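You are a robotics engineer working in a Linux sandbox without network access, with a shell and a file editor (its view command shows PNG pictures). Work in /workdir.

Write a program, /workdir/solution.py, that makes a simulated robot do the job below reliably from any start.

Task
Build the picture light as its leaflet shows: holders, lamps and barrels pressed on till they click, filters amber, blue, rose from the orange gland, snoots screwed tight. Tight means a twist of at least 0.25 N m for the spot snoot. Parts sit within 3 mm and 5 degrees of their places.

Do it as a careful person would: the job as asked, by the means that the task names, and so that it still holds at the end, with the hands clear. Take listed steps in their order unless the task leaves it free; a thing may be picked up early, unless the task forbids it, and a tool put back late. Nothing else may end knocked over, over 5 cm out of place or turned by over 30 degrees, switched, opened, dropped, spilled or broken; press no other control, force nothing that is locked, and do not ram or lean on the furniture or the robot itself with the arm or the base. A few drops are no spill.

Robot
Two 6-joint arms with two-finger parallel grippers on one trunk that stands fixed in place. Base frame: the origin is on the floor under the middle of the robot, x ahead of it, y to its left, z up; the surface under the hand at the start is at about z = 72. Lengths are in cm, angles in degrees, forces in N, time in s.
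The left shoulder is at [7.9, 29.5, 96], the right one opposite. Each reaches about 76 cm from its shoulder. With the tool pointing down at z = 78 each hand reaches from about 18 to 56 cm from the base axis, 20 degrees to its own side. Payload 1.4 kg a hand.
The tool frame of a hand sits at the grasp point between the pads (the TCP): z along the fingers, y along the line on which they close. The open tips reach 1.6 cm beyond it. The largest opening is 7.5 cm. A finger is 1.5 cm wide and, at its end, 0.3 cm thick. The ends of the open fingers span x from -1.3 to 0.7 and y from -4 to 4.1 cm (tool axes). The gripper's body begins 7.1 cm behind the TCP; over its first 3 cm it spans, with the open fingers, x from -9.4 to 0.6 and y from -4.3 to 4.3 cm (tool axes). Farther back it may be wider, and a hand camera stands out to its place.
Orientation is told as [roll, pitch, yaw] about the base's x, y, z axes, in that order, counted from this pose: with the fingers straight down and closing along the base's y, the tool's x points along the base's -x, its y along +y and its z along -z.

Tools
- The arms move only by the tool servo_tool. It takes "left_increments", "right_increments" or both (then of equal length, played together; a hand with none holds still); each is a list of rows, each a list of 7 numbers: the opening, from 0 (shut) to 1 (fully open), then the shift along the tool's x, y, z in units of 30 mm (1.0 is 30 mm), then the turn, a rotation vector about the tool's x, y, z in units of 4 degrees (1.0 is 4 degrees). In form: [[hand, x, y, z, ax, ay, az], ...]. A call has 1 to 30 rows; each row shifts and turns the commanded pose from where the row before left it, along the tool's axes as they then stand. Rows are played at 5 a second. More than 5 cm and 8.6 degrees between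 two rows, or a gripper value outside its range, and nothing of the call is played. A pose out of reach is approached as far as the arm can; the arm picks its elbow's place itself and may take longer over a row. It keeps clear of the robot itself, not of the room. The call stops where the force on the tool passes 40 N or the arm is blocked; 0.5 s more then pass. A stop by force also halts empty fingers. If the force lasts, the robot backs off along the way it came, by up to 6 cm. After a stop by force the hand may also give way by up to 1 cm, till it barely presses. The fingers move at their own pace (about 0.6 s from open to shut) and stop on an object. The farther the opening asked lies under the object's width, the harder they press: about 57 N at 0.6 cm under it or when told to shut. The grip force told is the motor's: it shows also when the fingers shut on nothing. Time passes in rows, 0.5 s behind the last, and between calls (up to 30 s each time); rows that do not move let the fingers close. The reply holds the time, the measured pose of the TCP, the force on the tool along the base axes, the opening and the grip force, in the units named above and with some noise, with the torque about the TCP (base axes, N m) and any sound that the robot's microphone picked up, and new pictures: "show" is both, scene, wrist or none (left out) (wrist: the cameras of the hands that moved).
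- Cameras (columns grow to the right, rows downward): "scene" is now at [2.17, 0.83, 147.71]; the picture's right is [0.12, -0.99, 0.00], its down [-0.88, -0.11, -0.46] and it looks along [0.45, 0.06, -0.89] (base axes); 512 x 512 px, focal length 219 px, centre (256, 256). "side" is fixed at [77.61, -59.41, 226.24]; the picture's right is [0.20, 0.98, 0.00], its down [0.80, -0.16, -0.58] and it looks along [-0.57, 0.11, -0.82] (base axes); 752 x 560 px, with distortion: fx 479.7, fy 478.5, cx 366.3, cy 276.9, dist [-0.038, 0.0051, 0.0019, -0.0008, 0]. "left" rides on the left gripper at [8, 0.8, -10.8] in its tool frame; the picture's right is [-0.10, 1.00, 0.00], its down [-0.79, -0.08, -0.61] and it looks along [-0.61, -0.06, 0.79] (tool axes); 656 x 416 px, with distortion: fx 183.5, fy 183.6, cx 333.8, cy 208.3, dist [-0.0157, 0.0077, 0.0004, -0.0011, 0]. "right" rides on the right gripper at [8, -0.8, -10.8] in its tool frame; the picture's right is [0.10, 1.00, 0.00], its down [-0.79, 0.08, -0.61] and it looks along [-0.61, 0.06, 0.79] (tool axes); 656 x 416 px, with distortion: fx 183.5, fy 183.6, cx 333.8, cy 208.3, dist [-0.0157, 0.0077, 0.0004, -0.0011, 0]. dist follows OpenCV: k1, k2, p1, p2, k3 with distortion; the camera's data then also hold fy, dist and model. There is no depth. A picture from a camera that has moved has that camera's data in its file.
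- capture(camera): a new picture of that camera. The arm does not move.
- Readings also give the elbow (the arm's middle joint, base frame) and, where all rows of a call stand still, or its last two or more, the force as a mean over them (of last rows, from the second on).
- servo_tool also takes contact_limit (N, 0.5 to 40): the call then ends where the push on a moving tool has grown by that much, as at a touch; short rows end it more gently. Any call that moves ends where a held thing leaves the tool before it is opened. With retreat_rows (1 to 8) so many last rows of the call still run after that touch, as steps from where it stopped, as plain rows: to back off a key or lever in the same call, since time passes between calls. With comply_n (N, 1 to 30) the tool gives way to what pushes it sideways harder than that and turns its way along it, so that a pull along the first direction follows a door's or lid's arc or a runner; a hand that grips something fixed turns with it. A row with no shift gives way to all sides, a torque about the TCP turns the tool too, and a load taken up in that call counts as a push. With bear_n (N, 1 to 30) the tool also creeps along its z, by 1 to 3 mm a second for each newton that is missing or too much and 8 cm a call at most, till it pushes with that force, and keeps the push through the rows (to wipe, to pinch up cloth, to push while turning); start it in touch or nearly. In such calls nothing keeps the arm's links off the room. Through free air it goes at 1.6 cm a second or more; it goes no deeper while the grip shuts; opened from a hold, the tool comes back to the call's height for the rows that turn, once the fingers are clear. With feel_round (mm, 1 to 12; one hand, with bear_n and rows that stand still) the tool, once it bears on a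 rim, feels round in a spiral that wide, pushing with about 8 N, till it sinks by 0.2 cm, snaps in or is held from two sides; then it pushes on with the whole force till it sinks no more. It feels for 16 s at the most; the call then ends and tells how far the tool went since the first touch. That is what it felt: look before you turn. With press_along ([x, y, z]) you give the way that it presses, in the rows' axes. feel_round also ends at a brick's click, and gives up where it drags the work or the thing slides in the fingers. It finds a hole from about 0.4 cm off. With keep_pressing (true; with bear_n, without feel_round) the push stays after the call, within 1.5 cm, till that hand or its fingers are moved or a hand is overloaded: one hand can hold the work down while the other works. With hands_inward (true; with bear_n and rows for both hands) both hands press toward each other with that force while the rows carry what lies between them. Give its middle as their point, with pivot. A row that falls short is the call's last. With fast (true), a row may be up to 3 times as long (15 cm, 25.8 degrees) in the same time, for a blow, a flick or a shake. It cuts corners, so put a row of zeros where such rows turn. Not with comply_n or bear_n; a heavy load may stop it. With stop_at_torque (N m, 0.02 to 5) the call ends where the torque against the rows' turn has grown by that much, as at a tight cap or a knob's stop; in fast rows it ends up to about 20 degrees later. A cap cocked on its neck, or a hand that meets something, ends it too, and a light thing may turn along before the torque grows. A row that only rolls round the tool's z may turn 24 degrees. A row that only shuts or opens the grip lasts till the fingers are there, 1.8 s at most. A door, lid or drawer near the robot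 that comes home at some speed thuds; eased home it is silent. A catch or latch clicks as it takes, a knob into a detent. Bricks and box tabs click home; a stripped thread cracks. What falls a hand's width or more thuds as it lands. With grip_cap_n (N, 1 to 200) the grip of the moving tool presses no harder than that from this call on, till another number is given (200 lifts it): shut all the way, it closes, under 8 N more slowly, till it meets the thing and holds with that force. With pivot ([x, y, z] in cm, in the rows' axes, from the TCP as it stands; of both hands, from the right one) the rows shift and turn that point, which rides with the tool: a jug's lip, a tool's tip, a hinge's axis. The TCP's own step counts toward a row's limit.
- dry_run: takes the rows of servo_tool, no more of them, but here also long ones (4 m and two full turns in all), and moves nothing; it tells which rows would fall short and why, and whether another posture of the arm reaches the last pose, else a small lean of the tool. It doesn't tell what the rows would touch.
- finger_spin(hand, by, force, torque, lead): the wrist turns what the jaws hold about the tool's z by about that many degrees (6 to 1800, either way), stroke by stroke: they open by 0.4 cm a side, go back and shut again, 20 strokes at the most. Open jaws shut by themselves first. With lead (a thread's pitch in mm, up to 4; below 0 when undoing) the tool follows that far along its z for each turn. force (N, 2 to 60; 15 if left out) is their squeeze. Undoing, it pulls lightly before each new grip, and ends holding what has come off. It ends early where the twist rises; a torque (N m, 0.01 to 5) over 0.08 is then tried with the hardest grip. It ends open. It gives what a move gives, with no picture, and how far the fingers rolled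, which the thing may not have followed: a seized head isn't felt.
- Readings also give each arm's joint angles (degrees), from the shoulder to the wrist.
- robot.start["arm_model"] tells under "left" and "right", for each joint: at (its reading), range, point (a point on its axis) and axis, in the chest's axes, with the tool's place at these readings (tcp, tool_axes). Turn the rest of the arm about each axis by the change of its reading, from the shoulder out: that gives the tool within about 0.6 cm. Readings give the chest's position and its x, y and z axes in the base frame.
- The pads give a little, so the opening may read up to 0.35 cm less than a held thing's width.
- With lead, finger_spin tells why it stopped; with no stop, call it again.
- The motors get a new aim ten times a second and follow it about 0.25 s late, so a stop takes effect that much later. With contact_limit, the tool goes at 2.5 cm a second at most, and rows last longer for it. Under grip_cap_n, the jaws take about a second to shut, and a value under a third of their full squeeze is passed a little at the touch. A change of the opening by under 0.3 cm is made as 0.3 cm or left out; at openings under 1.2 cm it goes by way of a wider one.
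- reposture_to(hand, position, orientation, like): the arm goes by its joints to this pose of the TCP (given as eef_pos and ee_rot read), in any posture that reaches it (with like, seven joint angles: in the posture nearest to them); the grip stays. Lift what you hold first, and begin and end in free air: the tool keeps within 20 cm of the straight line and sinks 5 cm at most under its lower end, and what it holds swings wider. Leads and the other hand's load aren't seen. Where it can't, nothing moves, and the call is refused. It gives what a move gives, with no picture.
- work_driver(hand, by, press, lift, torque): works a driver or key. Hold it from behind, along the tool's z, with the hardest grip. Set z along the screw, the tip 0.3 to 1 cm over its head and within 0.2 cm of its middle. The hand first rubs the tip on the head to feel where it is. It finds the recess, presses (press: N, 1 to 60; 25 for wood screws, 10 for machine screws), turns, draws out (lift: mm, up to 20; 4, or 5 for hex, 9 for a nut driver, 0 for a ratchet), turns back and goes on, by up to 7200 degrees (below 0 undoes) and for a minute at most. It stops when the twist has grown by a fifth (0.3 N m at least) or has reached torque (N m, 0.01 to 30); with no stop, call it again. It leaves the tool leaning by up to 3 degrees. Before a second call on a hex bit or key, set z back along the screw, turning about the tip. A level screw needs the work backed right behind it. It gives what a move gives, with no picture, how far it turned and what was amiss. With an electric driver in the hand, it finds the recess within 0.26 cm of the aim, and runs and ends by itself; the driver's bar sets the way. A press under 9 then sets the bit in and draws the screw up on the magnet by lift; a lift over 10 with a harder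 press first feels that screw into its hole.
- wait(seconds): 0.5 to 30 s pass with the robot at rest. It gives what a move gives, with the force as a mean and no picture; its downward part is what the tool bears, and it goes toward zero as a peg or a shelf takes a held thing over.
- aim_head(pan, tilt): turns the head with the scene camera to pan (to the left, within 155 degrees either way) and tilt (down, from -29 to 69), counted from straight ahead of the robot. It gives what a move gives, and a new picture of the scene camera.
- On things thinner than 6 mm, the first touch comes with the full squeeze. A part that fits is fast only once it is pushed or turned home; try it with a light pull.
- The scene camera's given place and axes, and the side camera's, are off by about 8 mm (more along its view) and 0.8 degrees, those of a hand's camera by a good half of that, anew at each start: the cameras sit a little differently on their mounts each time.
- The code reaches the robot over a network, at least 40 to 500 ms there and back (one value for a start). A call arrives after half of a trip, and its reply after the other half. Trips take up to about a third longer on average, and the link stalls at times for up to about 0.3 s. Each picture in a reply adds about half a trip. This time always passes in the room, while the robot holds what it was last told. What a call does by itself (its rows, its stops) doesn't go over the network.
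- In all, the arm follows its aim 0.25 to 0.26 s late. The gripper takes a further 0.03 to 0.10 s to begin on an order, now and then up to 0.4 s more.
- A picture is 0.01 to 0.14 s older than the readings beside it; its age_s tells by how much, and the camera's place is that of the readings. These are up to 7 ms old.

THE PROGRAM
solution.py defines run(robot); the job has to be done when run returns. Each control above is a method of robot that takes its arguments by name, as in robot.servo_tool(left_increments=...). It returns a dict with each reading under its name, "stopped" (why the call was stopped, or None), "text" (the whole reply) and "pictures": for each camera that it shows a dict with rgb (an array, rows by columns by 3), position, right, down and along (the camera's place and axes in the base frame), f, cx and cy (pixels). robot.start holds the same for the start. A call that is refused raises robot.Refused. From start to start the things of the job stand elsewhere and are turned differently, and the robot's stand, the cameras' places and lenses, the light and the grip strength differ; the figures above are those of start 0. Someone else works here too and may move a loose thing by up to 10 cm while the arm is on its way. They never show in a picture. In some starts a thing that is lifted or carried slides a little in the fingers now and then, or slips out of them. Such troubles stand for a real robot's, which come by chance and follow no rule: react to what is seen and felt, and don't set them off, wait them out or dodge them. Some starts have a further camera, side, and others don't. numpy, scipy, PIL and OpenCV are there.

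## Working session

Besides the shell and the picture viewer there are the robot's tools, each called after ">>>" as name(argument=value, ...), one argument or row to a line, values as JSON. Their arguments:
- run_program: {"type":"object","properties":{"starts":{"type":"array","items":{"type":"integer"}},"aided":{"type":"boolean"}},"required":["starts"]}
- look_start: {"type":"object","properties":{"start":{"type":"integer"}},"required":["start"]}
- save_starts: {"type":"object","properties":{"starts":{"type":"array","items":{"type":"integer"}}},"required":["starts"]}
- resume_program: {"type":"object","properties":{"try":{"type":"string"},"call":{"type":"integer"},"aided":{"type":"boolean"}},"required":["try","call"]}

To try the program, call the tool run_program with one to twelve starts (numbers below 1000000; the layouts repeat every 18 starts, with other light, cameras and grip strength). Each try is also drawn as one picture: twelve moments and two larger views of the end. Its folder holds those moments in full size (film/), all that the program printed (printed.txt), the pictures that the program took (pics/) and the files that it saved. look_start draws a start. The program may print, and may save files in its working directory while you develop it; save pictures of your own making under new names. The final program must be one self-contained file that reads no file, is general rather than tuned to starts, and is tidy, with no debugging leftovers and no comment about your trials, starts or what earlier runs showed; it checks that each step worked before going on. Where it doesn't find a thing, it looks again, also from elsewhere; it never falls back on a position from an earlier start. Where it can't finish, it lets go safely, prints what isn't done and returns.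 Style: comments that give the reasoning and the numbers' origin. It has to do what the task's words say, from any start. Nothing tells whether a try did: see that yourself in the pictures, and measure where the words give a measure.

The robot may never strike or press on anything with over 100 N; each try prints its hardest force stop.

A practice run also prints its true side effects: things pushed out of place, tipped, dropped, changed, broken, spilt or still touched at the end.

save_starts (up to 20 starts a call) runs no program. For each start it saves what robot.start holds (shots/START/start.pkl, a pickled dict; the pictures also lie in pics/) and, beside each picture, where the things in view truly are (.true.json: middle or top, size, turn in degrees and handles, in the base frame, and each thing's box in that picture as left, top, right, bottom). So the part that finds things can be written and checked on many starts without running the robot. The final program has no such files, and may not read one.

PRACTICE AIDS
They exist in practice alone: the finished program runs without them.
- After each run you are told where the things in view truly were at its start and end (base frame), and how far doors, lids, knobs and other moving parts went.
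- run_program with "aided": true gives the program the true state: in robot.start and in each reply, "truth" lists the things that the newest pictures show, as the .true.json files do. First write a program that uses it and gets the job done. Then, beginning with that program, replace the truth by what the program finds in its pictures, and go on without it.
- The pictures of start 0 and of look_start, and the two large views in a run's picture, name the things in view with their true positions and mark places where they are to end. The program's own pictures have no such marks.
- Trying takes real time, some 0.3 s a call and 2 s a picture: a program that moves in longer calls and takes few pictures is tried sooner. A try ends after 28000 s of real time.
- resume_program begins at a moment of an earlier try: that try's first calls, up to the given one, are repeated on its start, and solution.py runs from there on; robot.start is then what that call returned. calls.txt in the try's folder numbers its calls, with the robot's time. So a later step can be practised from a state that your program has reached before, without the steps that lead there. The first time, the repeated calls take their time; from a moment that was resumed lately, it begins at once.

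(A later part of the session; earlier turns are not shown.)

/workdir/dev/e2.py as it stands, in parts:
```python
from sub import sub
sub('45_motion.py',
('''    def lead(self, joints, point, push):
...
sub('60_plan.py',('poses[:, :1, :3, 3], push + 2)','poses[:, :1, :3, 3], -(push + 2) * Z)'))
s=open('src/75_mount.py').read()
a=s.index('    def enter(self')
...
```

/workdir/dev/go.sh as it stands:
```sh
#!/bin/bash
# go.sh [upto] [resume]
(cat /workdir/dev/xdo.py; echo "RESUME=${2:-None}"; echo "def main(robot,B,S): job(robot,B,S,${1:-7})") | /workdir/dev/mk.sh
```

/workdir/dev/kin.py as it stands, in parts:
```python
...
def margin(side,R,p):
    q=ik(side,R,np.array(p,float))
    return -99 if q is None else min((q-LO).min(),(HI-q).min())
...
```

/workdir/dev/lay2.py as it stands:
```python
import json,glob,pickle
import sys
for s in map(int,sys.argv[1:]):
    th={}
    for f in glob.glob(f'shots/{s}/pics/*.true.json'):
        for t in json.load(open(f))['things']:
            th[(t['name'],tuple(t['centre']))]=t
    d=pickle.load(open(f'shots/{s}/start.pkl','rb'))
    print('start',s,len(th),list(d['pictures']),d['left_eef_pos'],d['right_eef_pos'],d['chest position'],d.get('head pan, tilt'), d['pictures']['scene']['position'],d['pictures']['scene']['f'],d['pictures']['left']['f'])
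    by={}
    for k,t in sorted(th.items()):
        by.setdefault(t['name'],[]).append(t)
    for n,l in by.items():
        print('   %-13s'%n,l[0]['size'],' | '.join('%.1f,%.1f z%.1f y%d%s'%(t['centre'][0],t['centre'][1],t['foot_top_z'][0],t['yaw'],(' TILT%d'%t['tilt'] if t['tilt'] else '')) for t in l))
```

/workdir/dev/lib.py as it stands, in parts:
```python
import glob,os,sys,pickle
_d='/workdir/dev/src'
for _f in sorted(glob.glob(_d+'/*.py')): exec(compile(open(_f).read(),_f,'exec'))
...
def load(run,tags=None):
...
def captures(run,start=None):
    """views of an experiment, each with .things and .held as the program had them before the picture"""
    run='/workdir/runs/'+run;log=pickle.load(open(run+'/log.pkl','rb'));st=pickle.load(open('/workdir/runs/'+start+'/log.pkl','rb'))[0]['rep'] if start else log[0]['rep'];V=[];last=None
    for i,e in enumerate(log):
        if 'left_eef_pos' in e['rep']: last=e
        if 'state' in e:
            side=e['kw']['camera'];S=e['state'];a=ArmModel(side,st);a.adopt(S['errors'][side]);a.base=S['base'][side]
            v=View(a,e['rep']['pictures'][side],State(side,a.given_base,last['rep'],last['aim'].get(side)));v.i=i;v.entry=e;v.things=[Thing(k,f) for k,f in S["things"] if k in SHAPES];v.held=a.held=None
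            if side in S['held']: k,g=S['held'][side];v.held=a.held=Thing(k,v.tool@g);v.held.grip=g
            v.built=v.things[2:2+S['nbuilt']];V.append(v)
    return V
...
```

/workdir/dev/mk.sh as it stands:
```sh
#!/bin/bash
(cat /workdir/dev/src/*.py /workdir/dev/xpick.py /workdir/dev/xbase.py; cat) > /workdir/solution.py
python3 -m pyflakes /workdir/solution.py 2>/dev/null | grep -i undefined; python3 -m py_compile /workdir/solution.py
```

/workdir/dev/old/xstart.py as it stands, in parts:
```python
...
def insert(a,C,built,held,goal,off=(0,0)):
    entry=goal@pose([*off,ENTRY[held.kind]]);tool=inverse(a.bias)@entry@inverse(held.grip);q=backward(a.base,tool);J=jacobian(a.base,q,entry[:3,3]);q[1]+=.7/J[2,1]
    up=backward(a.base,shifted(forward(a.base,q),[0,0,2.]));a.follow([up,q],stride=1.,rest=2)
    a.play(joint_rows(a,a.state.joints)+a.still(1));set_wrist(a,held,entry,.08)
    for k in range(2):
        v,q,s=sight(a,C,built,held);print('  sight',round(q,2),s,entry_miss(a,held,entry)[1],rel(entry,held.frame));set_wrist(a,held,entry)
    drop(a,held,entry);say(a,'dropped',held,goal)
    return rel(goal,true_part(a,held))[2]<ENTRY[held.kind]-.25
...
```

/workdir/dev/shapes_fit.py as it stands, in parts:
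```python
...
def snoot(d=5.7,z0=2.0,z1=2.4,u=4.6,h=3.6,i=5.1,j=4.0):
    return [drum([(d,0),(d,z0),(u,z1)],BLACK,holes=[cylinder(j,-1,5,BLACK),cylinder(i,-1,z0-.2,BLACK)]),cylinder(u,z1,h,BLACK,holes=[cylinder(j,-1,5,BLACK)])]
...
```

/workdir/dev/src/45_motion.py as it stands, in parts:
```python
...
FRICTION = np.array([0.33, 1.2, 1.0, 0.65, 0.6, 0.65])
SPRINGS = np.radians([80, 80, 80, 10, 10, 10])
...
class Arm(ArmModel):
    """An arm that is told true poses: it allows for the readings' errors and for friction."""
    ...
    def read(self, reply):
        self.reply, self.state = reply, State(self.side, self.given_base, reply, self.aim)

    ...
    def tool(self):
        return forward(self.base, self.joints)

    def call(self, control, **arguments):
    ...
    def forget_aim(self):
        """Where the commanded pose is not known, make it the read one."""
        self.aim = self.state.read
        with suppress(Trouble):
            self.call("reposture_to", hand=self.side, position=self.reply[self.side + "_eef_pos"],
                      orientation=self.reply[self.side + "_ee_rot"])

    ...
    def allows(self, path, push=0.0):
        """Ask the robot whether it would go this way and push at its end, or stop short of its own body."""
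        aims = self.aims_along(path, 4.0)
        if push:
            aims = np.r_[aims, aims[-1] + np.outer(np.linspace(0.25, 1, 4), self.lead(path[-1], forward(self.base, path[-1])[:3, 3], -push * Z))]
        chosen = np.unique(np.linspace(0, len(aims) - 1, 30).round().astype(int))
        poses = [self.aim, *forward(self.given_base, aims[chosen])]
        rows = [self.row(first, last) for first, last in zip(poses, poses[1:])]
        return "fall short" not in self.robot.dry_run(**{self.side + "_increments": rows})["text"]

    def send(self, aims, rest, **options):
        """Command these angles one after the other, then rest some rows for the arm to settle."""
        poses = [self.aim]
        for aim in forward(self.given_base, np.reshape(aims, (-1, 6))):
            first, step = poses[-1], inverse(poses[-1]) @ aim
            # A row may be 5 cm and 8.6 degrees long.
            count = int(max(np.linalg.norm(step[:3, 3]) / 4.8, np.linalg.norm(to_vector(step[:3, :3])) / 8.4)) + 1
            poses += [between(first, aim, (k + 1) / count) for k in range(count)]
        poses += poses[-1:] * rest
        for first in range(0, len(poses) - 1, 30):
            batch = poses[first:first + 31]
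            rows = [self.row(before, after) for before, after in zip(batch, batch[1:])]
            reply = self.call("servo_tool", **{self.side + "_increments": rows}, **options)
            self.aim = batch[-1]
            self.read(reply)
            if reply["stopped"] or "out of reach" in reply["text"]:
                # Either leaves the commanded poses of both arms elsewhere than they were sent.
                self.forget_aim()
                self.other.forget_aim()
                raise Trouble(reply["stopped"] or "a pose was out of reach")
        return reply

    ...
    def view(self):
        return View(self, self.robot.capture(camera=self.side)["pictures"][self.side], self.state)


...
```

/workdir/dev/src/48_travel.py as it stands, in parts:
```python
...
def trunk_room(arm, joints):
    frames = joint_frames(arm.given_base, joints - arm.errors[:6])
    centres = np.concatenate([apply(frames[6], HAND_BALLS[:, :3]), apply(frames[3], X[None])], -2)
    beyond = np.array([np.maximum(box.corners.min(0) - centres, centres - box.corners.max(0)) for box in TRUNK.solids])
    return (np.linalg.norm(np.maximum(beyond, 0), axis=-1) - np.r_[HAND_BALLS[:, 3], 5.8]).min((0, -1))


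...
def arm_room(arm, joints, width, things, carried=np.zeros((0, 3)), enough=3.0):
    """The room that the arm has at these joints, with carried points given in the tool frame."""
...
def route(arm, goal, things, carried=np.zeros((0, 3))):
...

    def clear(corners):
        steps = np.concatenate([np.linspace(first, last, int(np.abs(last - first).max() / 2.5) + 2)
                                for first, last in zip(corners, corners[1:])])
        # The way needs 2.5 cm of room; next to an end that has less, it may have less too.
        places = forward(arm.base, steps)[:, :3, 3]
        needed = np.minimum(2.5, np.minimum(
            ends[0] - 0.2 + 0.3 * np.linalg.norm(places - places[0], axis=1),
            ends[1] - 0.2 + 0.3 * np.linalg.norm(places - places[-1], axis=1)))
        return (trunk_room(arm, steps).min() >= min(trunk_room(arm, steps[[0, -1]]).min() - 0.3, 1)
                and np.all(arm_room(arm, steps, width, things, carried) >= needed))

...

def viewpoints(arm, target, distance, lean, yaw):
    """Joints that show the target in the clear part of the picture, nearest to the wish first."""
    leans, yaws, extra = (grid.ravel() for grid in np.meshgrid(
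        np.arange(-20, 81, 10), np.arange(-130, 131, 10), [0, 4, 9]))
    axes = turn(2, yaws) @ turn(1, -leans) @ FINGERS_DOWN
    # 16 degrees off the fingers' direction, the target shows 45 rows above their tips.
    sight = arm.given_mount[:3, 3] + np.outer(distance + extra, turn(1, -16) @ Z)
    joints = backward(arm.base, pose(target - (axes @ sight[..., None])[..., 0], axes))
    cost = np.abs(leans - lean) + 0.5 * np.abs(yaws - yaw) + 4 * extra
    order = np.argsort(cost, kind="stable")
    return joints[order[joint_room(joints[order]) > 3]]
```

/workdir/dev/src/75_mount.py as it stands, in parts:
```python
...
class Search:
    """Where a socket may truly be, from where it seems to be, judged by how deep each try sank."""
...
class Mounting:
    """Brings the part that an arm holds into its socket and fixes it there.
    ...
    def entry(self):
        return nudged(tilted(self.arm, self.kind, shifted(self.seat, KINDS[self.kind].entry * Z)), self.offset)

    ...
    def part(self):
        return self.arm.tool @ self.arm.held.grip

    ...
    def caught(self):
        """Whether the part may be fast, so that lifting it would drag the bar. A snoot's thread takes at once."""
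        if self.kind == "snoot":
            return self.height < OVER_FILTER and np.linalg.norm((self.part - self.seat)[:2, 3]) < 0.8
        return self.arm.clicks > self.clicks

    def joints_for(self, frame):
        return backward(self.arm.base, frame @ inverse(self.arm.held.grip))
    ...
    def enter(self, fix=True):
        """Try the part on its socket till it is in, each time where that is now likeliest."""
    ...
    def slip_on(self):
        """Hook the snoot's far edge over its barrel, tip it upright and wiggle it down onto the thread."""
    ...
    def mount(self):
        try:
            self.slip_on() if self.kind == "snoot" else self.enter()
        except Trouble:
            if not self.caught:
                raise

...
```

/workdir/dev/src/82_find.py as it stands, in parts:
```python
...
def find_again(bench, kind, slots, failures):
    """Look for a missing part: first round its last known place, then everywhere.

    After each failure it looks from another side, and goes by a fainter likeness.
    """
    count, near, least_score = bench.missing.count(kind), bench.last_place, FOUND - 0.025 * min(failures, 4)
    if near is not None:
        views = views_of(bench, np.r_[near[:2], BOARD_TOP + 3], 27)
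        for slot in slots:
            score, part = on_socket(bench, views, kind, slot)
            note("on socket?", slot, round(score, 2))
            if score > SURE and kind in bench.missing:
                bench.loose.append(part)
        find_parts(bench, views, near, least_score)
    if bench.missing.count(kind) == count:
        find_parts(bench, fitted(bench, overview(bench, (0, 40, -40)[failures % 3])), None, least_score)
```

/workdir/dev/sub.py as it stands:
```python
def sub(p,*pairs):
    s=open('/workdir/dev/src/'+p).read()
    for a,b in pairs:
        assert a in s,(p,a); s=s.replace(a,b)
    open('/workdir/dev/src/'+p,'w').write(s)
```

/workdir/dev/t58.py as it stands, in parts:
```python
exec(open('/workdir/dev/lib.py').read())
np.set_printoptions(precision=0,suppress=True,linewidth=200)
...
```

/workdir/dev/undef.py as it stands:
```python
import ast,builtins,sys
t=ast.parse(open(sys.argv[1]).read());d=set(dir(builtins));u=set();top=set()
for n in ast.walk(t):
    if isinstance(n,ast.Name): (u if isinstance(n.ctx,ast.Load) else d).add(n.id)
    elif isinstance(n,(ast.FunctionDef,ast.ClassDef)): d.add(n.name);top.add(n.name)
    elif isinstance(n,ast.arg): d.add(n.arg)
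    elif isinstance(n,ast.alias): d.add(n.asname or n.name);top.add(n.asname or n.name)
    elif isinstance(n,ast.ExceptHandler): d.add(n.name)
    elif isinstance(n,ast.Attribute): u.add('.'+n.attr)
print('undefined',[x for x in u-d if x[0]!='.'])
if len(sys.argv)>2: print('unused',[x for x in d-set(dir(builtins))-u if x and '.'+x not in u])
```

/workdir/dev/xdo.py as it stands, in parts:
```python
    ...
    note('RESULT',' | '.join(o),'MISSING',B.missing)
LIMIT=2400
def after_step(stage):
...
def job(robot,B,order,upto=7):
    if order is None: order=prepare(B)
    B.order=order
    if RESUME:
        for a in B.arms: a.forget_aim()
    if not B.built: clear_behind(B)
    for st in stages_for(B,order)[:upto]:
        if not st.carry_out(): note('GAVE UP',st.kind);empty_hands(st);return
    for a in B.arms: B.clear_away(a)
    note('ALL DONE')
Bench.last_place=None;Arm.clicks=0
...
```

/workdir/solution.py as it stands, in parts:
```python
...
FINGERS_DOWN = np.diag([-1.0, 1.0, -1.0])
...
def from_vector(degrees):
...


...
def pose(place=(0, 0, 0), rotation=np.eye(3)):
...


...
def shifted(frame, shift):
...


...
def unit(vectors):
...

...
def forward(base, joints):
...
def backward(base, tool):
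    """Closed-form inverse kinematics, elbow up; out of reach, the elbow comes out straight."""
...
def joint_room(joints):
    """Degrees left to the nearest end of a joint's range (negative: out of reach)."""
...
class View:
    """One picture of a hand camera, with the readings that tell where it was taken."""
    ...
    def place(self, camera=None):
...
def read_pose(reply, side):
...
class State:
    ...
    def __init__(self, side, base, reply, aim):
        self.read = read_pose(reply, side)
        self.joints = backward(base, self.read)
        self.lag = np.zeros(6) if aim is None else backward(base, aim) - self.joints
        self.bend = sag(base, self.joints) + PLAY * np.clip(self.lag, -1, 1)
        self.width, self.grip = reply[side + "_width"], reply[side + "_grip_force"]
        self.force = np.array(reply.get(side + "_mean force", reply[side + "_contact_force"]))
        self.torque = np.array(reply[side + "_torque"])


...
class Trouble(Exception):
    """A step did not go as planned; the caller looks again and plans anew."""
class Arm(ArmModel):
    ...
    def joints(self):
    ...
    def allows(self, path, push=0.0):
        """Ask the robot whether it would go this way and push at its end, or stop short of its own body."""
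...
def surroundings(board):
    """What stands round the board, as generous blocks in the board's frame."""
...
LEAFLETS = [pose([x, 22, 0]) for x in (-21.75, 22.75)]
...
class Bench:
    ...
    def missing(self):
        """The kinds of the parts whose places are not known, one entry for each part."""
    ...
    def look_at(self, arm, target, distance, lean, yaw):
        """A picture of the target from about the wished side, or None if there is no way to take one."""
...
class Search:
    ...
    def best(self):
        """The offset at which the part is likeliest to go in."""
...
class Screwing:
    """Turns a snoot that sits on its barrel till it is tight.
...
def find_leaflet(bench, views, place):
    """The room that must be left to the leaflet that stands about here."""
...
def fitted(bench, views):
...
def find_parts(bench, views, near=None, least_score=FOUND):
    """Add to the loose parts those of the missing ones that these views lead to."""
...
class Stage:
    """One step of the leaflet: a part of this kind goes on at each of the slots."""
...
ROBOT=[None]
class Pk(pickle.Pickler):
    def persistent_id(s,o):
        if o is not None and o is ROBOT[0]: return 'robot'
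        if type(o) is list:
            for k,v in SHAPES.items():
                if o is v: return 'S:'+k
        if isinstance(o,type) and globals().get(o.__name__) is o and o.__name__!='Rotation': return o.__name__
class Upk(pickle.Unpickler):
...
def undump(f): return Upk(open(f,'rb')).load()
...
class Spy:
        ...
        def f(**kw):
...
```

```bash
cd /workdir; cat > /tmp/e1.py <<'E'
import sys;sys.path.insert(0,'/workdir/dev')
from sub import sub
sub('45_motion.py',
('''            reply = self.call("servo_tool", **{self.side + "_increments": rows}, **options)
            self.aim = batch[-1]
            self.read(reply)
''','''            try:
                self.aim = batch[-1]
                reply = self.call("servo_tool", **{self.side + "_increments": rows}, **options)
            except Trouble:
                self.aim = batch[0]
                raise
'''))
sub('75_mount.py',
('''            self.slip_on() if self.kind == "snoot" else self.enter()
''','''            if self.kind == "snoot":
                self.slip_on()
            else:
                self.enter()
'''))
E
python3 /tmp/e1.py; sed -i 's/^LIMIT=2400/LIMIT=2700/' dev/xdo.py; dev/go.sh; cat > dev/fake1.py <<'E'
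"""kinematic stand-in from a 'found' checkpoint, with seeing stubbed out: catches crashes and dead ends of the planner"""
import pickle,sys,os,time,numpy as np
os.makedirs('/tmp/fk',exist_ok=True);os.chdir('/tmp/fk')
exec(compile(open('/workdir/solution.py').read(),'solution.py','exec'))
np.set_printoptions(precision=1,suppress=True)
run_=sys.argv[1];log=pickle.load(open(f'/workdir/runs/{run_}/log.pkl','rb'))
class Fake:
    class Refused(Exception):pass
    def __init__(s):
        s.start=log[0]['rep'];s.T={k:read_pose(s.start,k) for k in('left','right')};s.t=0;s.w={'left':7.5,'right':7.5};s.txt=''
    def rep(s):
        r=dict(s.start);r['text']=s.txt;s.txt='';r['stopped']=None;r['time_s']=s.t;NOW[0]=s.t
        for k,T in s.T.items():
            r[k+'_eef_pos']=T[:3,3].tolist();r[k+'_ee_rot']=Rotation.from_matrix(T[:3,:3]@FINGERS_DOWN).as_euler('xyz',degrees=True).tolist();r[k+'_width']=s.w[k];r[k+'_grip_force']=50*(s.w[k]<6 and getattr(s,'shut',0))
        return r
    def servo_tool(s,**kw):
        for a in B.arms:
            k=a.side
            for r in np.array(kw.get(k+'_increments',[])):
                assert 0<=r[0]<=1 and np.linalg.norm(r[1:4])*3<=5 and np.linalg.norm(r[4:])*4<=8.6,r
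                s.T[k]=s.T[k]@pose(r[1:4]*3,from_vector(r[4:]*4));s.t+=.2;s.w[k]=max(r[0]*7.5,WID[0]);s.shut=r[0]==0
        s.t+=.8
        return s.rep()
    def __getattr__(s,n):
        if n=='shut' or n.startswith('__'): raise AttributeError
        return lambda **kw:s.rep()
WID=[0];f=ROBOT[0]=Fake();_,B,order=undump(f'/workdir/runs/{run_}/found.ck');BENCH[0]=B
FRICTION[:]=1e-3;SPRINGS*=1000
for a in B.arms: a.robot=f;a.aim=None;a.read(f.start);a.aim=a.state.read;a.friction=FRICTION.copy();a.lags=FRICTION.copy()
_,C,V=(lambda G:(exec(open('/workdir/dev/lib.py').read(),G),G['loadcal']('/workdir/runs/'+run_,('cal','survey','close')))[1])({'__name__':'x'})
W=[]
for v in V:
    w=View.__new__(View);w.__dict__.update(v.__dict__);w.arm=B.arms[v.arm.side=='right'];w.place(v.camera);w.tag=v.entry['tag'];W.append(w)
B.around=[*surroundings(B.board),*(find_leaflet(B,[v for v in W if v.tag!='close'],p) for p in LEAFLETS)]
if B.missing: find_parts_=find_parts;views_of=lambda *a,**k:[];find_parts(B,fitted(B,W[-60:]));print('missing',B.missing)
_note=note
def note(*a):
    if a[0] in('FETCH','TROUBLE','stop?','MOUNT','sweep','GAVE UP','ALL DONE','leaflet'): print('[%.0fs]'%f.t,*a,flush=True)
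look_round=lambda *a,**k:None;recognise=lambda *a:True;after_step=lambda s:None
_take=take
def take(b,a,p,h,*r): WID[0]=h.width;_take(b,a,p,h,*r)
def _sight(s): s.sightline=unit(s.part[:3,3]-(s.arm.tool@s.arm.mount)[:3,3])
Mounting.sight=_sight;_press=Mounting.press
def _p(s,n): f.txt='snap';return _press(s,n)
Mounting.press=_p;Search.learn=lambda s,r:1;plug_turn=lambda v,l:(1,np.random.default_rng(int(f.t)).uniform(0,180))
Stage.inspect=lambda s,slot,*a:[B.look_at(B.arms[0],B.stations[slot][s.kind].middle,17,25,0)]
Screwing.twist=property(lambda s:1. if s.snoot.turned>900 else 0);_st=Screwing.stroke;Screwing.stroke=lambda s:_st(s) or s.snoot.turned>900
Arm.view=lambda s:View(s,f.start['pictures'][s.side],s.state)
t0=time.time();job(f,B,order,int(sys.argv[2]));print('cpu',round(time.time()-t0))
E
export OMP_NUM_THREADS=1; (timeout 560 python3 dev/fake1.py 040_start53 2 > /tmp/a.txt 2>&1; timeout 300 python3 dev/fake1.py 040_start46 2 >> /tmp/a.txt 2>&1) & timeout 560 python3 dev/fake1.py 040_start52 7 > /tmp/b.txt 2>&1; wait; cut -c1-130 /tmp/a.txt /tmp/b.txt
```

```text
[-1 0s] leaflet 0.68 [-21.75  18.95]
[-1 0s] leaflet 0.78 [21.75 20.  ]
[-1 0s] lying? [51.97 27.39 73.2 ] 0.78 lamp 0.78 ('lamp', 179)
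missing []
[0s] FETCH holder [57.42 -5.01 76.11] tilt 0 slot 1 right cost 1.3 lean 35.0 width 4.9
[13s] MOUNT holder 1 cost 1.0 spin 180
[31s] FETCH holder [ 40.3  -33.94  74.36] tilt 92 slot 2 right cost 9.6 lean 55.0 width 4.9
[43s] stop? 6.8 8.5 [35.37  5.76 73.2 ] 0
[60s] FETCH holder [35.37  5.75 76.17] tilt 0 slot 0 left cost 0.1 lean 5.0 width 4.9
[75s] MOUNT holder 0 cost 0.1 spin 180
[94s] FETCH holder [ 30.2  -34.4   74.42] tilt 92 slot 2 right cost 9.7 lean 85.0 width 4.9
[107s] stop? 9.2 inf [ 32.69 -13.81  75.89] 92
[118s] FETCH holder [ 32.69 -16.79  75.78] tilt 92 slot 2 right cost 5.7 lean 45.0 width 4.9
[129s] MOUNT holder 2 cost 3.4 spin 180
[152s] FETCH lamp [29.01 46.01 74.93] tilt 0 slot 0 left cost 0.2 lean 5.0 width 3.38
[177s] MOUNT lamp 0 cost 0.2 spin 180
[200s] FETCH lamp [53.53 12.06 74.87] tilt 0 slot 1 left cost 0.4 lean 15.0 width 3.38
[221s] MOUNT lamp 1 cost 0.1 spin 180
[245s] FETCH lamp [51.97 27.39 75.08] tilt 179 slot 2 left cost 21.5 lean -155.0 width 3.25
[255s] stop? 19.3 inf [32.96 43.56 76.11] 112
[268s] FETCH lamp [31.8  44.7  74.53] tilt 68 slot 2 left cost 6.0 lean 45.0 width 3.38
[293s] MOUNT lamp 2 cost 4.1 spin 0
[324s] ALL DONE
cpu 102
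[-1 0s] leaflet 0.79 [-19.75  20.6 ]
[-1 0s] leaflet 0.8 [24.75 22.85]
[-1 0s] lying? [20.19 33.12 72.  ] 0.55 lamp 0.58 ('lamp', 97)
missing []
[0s] FETCH holder [ 25.82 -10.64  76.1 ] tilt 0 slot 2 right cost 0.4 lean 5.0 width 4.9
[13s] MOUNT holder 2 cost 0.2 spin 180
[30s] FETCH holder [ 47.6  -18.92  74.98] tilt 67 slot 0 right cost 6.2 lean 95.0 width 4.9
[40s] stop? 5.2 inf [25.53 13.94 74.03] 68
[52s] FETCH holder [26.59 16.5  75.14] tilt 68 slot 0 left cost 2.4 lean 35.0 width 4.9
[69s] MOUNT holder 0 cost 1.0 spin 180
[89s] FETCH holder [ 42.41 -35.48  73.72] tilt 67 slot 1 right cost 4.4 lean 75.0 width 4.9
[101s] stop? 4.3 inf [ 33.11 -21.92  74.03] 68
[118s] FETCH holder [ 32.06 -19.37  75.14] tilt 68 slot 1 right cost 1.5 lean 25.0 width 4.9
[127s] MOUNT holder 1 cost 0.4 spin 180
[151s] FETCH lamp [28.89 24.52 74.84] tilt 0 slot 0 left cost 0.2 lean 5.0 width 3.38
[178s] MOUNT lamp 1 cost 0.1 spin 180
[202s] FETCH lamp [50.09 25.87 74.89] tilt 0 slot 0 left cost 0.2 lean 5.0 width 3.38
[223s] MOUNT lamp 0 cost 0.2 spin 180
[247s] FETCH lamp [20.41 33.15 74.16] tilt 97 slot 2 left cost 18.7 lean -125.0 width 3.38
[258s] stop? 15.6 inf [28.55 24.03 76.11] 112
[271s] FETCH lamp [27.93 22.53 74.51] tilt 68 slot 2 left cost 4.6 lean 35.0 width 3.38
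[300s] MOUNT lamp 2 cost 0.9 spin 180
[327s] ALL DONE
cpu 77
[-1 0s] leaflet 0.76 [-22.25  18.35]
[-1 0s] leaflet 0.77 [21.25 25.1 ]
[0s] FETCH holder [ 27.83 -28.48  76.2 ] tilt 1 slot 2 right cost 0.2 lean 5.0 width 4.9
[13s] MOUNT holder 2 cost 0.1 spin 180
[32s] FETCH holder [51.43 -6.82 75.99] tilt 0 slot 1 right cost 0.3 lean 15.0 width 4.9
[41s] MOUNT holder 1 cost 0.1 spin 180
[59s] FETCH holder [ 54.9  -37.5   73.64] tilt 67 slot 0 right cost 5.7 lean -55.0 width 4.9
[70s] stop? 5.3 inf [27.41 11.68 74.03] 68
[83s] FETCH holder [27.41  8.92 75.14] tilt 68 slot 0 left cost 2.7 lean 35.0 width 4.9
[99s] MOUNT holder 0 cost 1.0 spin 180
[120s] FETCH lamp [45.55 36.04 74.87] tilt 0 slot 0 left cost 0.2 lean 5.0 width 3.38
[140s] MOUNT lamp 1 cost 0.1 spin 180
[165s] FETCH lamp [30.08 23.15 74.86] tilt 0 slot 0 left cost 0.2 lean 5.0 width 3.38
[186s] MOUNT lamp 0 cost 0.1 spin 180
[211s] FETCH lamp [31.05 14.37 74.84] tilt 0 slot 2 right cost 0.4 lean 15.0 width 3.38
[240s] MOUNT lamp 2 cost 0.1 spin 180
[265s] FETCH barrel [ 46.74 -15.65  75.62] tilt 0 slot 2 right cost 0.2 lean 15.0 width 4.88
[275s] MOUNT barrel 2 cost 0.1 spin 140
[300s] FETCH barrel [ 37.48 -19.78  75.65] tilt 0 slot 1 right cost 0.4 lean 25.0 width 4.88
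[310s] MOUNT barrel 1 cost 0.2 spin 130
[334s] FETCH barrel [ 30.39 -20.13  75.64] tilt 0 slot 0 left cost 0.5 lean 25.0 width 4.88
[352s] MOUNT barrel 0 cost 0.2 spin 130
[376s] FETCH amber [28.39  2.18 73.85] tilt 0 slot 0 left cost 0.3 lean 5.0 width 4.6
[387s] MOUNT amber 0 cost 0.1 spin 150
[405s] FETCH blue [25.87 -9.25 73.91] tilt 0 slot 1 left cost 0.8 lean 15.0 width 4.6
[415s] MOUNT blue 1 cost 0.1 spin 130
[433s] FETCH rose [49.63  2.01 73.89] tilt 0 slot 2 right cost 1.1 lean 25.0 width 4.6
[449s] MOUNT rose 2 cost 0.2 spin 320
[472s] FETCH snoot [26.14 39.07 74.97] tilt 0 slot 0 left cost 0.9 lean 15.0 width 5.58
[485s] MOUNT snoot 0 cost 0.1 spin 0
[508s] sweep 2.8 left 5 70 -50
[636s] FETCH snoot [39.45 46.52 74.75] tilt 23 slot 2 left cost 3.2 lean 35.0 width 5.58
[648s] MOUNT snoot 2 cost 0.9 spin 50
[672s] sweep 2.9 right 15 60 -60
[803s] FETCH snoot [48.86 12.79 74.79] tilt 0 slot 1 left cost 5.8 lean -15.0 width 5.58
[818s] stop? 3.7 inf [28.85  5.9  73.2 ] 0
[818s] TROUBLE no clear way leads there
[821s] stop? 3.8 inf [28.96 11.89 73.2 ] 0
[821s] TROUBLE no clear way leads there
[821s] stop? 3.9 inf [29.07 17.89 73.2 ] 0
[821s] TROUBLE no clear way leads there
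[821s] stop? 3.9 inf [28.74 -0.1  73.2 ] 0
[821s] TROUBLE no clear way leads there
[821s] stop? 4.0 inf [29.07 17.89 73.2 ] 0
[821s] TROUBLE no clear way leads there
[821s] stop? 4.4 inf [28.96 11.89 73.2 ] 0
[821s] TROUBLE no clear way leads there
[821s] stop? 4.8 inf [28.63 -6.1  73.2 ] 0
[821s] TROUBLE no clear way leads there
[821s] stop? 4.8 inf [ 29.91 -18.13  73.2 ] 0
[821s] TROUBLE no clear way leads there
[821s] stop? 5.3 inf [28.63 -6.1  73.2 ] 0
[821s] TROUBLE no clear way leads there
[821s] stop? 5.4 inf [28.85  5.9  73.2 ] 0
[821s] TROUBLE no clear way leads there
[821s] stop? 5.4 inf [29.07 17.89 73.2 ] 0
[821s] TROUBLE no clear way leads there
[821s] stop? 5.6 inf [28.85  5.9  73.2 ] 0
[821s] TROUBLE no clear way leads there
[821s] stop? 5.6 inf [28.96 11.89 73.2 ] 0
[821s] TROUBLE no clear way leads there
[821s] stop? 5.7 inf [29.07 17.89 73.2 ] 0
[821s] TROUBLE no clear way leads there
[821s] stop? 5.8 inf [28.85  5.9  73.2 ] 0
[821s] TROUBLE no clear way leads there
[821s] GAVE UP snoot
[821s] stop? 6.1 inf [28.74 -0.1  73.2 ] 0
[821s] stop? 6.4 inf [ 29.91 -18.13  73.2 ] 0
[821s] stop? 6.4 inf [29.07 17.89 73.2 ] 0
cpu 108
```

```bash
cd /workdir; python3 - <<'E'
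s=open('/workdir/dev/src/48_travel.py').read();a=s.index('    def clear(corners):');b=s.index('def viewpoints')
open('/workdir/dev/src/48_travel.py','w').write(s[:a]+'''    def margin(corners):
        """How fast the room grows along the way from either end, till it is 2.5 cm."""
        steps = np.concatenate([np.linspace(first, last, int(np.abs(last - first).max() / 2.5) + 2)
                                for first, last in zip(corners, corners[1:])])
        if trunk_room(arm, steps).min() < min(trunk_room(arm, steps[[0, -1]]).min() - 0.3, 1):
            return -np.inf
        places, rooms = forward(arm.base, steps)[:, :3, 3], arm_room(arm, steps, width, things, carried)
        gone = np.linalg.norm(places[:, None] - places[[0, -1]], axis=-1) + 1e-3
        growth = np.max((rooms[:, None] - ends + 0.2) / gone, 1)
        return growth[rooms < 2.5].min(initial=np.inf)

    def tucked(joints, share):
        return joints + share * (np.array([joints[0], 0, 100, 55, 0, joints[5]]) - joints)

    def detours(joints):
        """Ways out from one end: none, tucked in, raised by the shoulder, or straight up."""
        ups = list(backward(arm.base, shifted(forward(arm.base, joints), np.outer([5, 10, 15], Z))))
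        ways = [[], *([tucked(joints, share)] for share in (0.3, 0.6, 1)),
                *([joints + degrees * np.array([0, -1, 0.3, 0.5, 0, 0])] for degrees in (8, 16, 28)),
                ups[:1], ups[:2], ups, [ups[0], tucked(ups[0], 0.6)], [*ups[:2], tucked(ups[1], 0.6)]]
        return [way for way in ways if all(joint_room(corner) >= min(joint_room(joints), 0) for corner in way)]

    ways = [[start, *first, *last[::-1], goal] for first in detours(start) for last in detours(goal)]
    ways.sort(key=lambda way: np.abs(np.diff(way, axis=0) * [1, 1, 1, 0.6, 0.6, 0.5]).max(1).sum())
    # The shortest way that gets clear briskly; failing that, the one that gets clear best.
    tight, refusals = [], 0
    for way in ways:
        growth = margin(way)
        if growth >= 0.3 and refusals < 12:
            if arm.allows(way[1:]):
                return way[1:]
            refusals += 1
        elif 0 < growth < 0.3:
            tight.append((growth, way))
    for _, way in sorted(tight, key=lambda pair: -pair[0])[:4]:
        if arm.allows(way[1:]):
            return way[1:]
    raise Trouble("no clear way leads there")


'''+s[b:])
E
dev/go.sh; python3 dev/undef.py solution.py; export OMP_NUM_THREADS=1; mkdir -p /tmp/fk; cat > dev/allfake.sh <<'E'
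#!/bin/bash
cd /workdir; cp solution.py /tmp/fk/sol.py
for r in "$@"; do echo $r; done | xargs -P2 -I{} sh -c 'OMP_NUM_THREADS=1 timeout 900 python3 dev/fake1.py {} 7 > /tmp/fk/{}.txt 2>&1'
E
chmod +x dev/allfake.sh; sed -i "s#open('/workdir/solution.py')#open('/tmp/fk/sol.py')#" dev/fake1.py; (dev/allfake.sh 040_start52 033_start36 033_start37 033_start41 033_start38 033_start39 > /dev/null 2>&1); for f in /tmp/fk/0*.txt; do echo "$f $(grep -c FETCH $f) $(tail -2 $f | tr '\n' ' ')"; grep -h "TROUBLE\|GAVE\|Error\|missing \['" $f | sort | uniq -c | head -5; done
```

```text
undefined []
/tmp/fk/033_start36.txt 20 [1062s] ALL DONE cpu 111 
/tmp/fk/033_start37.txt 16 [979s] ALL DONE cpu 65 
/tmp/fk/033_start38.txt 16 [1021s] ALL DONE cpu 76 
/tmp/fk/033_start39.txt 20 [1147s] ALL DONE cpu 117 
/tmp/fk/033_start41.txt 17 [1009s] ALL DONE cpu 69 
/tmp/fk/040_start52.txt 17 [997s] ALL DONE cpu 89 
```

```bash
cd /workdir; rm /tmp/fk/0*.txt; timeout 575 dev/allfake.sh 033_start40 033_start42 033_start43 033_start44 040_start45 040_start46 040_start47 040_start48 > /dev/null 2>&1; for f in /tmp/fk/0*.txt; do echo "$f $(grep -c FETCH $f) $(tail -2 $f | tr '\n' ' ')"; grep -h "TROUBLE\|GAVE\|Error\|missing \['" $f | cut -d']' -f2- | sort | uniq -c | head -5; done
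```

```text
/tmp/fk/033_start40.txt 16 [986s] ALL DONE cpu 44 
/tmp/fk/033_start42.txt 5 [110s] MOUNT holder 1 cost 1.1 spin 180 [169s] TROUBLE no holder was found 
      1 
      1  TROUBLE no holder was found
/tmp/fk/033_start43.txt 18 [1034s] ALL DONE cpu 77 
/tmp/fk/033_start44.txt 17 [984s] ALL DONE cpu 70 
/tmp/fk/040_start45.txt 22 [1192s] ALL DONE cpu 105 
/tmp/fk/040_start46.txt 20 [1080s] ALL DONE cpu 129 
/tmp/fk/040_start47.txt 2 [31s] FETCH holder [ 52.   -24.06  76.03] tilt 0 slot 1 right cost 0.3 lean 15.0 width 4.9 [40s] MOUNT holder 1 cost 0.2 spin 180 
```

```bash
cd /workdir; pkill -f fake1.py; head -12 /tmp/fk/033_start42.txt | cut -c1-150; grep RESULT runs/033_start42/out.txt; python3 dev/lay2.py 6 2>/dev/null | grep -i holder
```

```text
[-1 0s] leaflet 0.79 [-22.75  22.4 ]
[-1 0s] leaflet 0.84 [21.75 21.05]
missing ['holder']
[0s] FETCH amber [61.74 -1.9  73.89] tilt 0 slot None right cost 5.2 lean 35.0 width 4.6
[13s] stop? 3.4 inf [40.2  15.76 73.2 ] 0
[24s] FETCH holder [ 39.07 -36.7   76.25] tilt 0 slot 2 right cost 0.2 lean 15.0 width 4.9
[36s] MOUNT holder 2 cost 0.1 spin 180
[54s] FETCH holder [ 63.87 -45.39  74.11] tilt 80 slot 0 right cost 12.7 lean 115.0 width 4.9
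[65s] stop? 11.5 inf [40.83 -9.91 74.03] 68
[77s] FETCH holder [43.58 -9.93 75.14] tilt 68 slot 0 right cost 7.5 lean 85.0 width 4.9
[87s] stop? 7.2 inf [ 44.65 -12.46  74.03] 68
[100s] FETCH holder [43.58 -9.93 75.14] tilt 68 slot 1 right cost 2.2 lean 35.0 width 4.9
[120 190s] RESULT lamp t0 e0.5 dt0 | snoot t24 e0.1 dt1 | holder t83 e0.2 dt-3 | WRONG lamp t68 e1.2 dt-2 | lamp t0 e0.2 dt2 MISSING ['holder']
   lamp holder   [5.2, 5.0, 6.0] 40.3,-35.1 z73.3 y-90 | 49.4,-44.1 z70.5 y-172 TILT68 | 65.5,-42.7 z70.8 y-131 TILT83
```

```bash
cd /workdir; cat > /tmp/e1.py <<'E'
import sys;sys.path.insert(0,'/workdir/dev')
from sub import sub
sub('82_find.py',
('''    if bench.missing.count(kind) == count:
        find_parts(''','''    if bench.missing.count(kind) == count:
        if failures:  # it may have been taken for another toppled part
            bench.loose = [part for part in bench.loose if part.frame[2, 2] > 0.9]
        find_parts('''))
E
python3 /tmp/e1.py; dev/go.sh; python3 dev/undef.py solution.py
```

```text
undefined []
```

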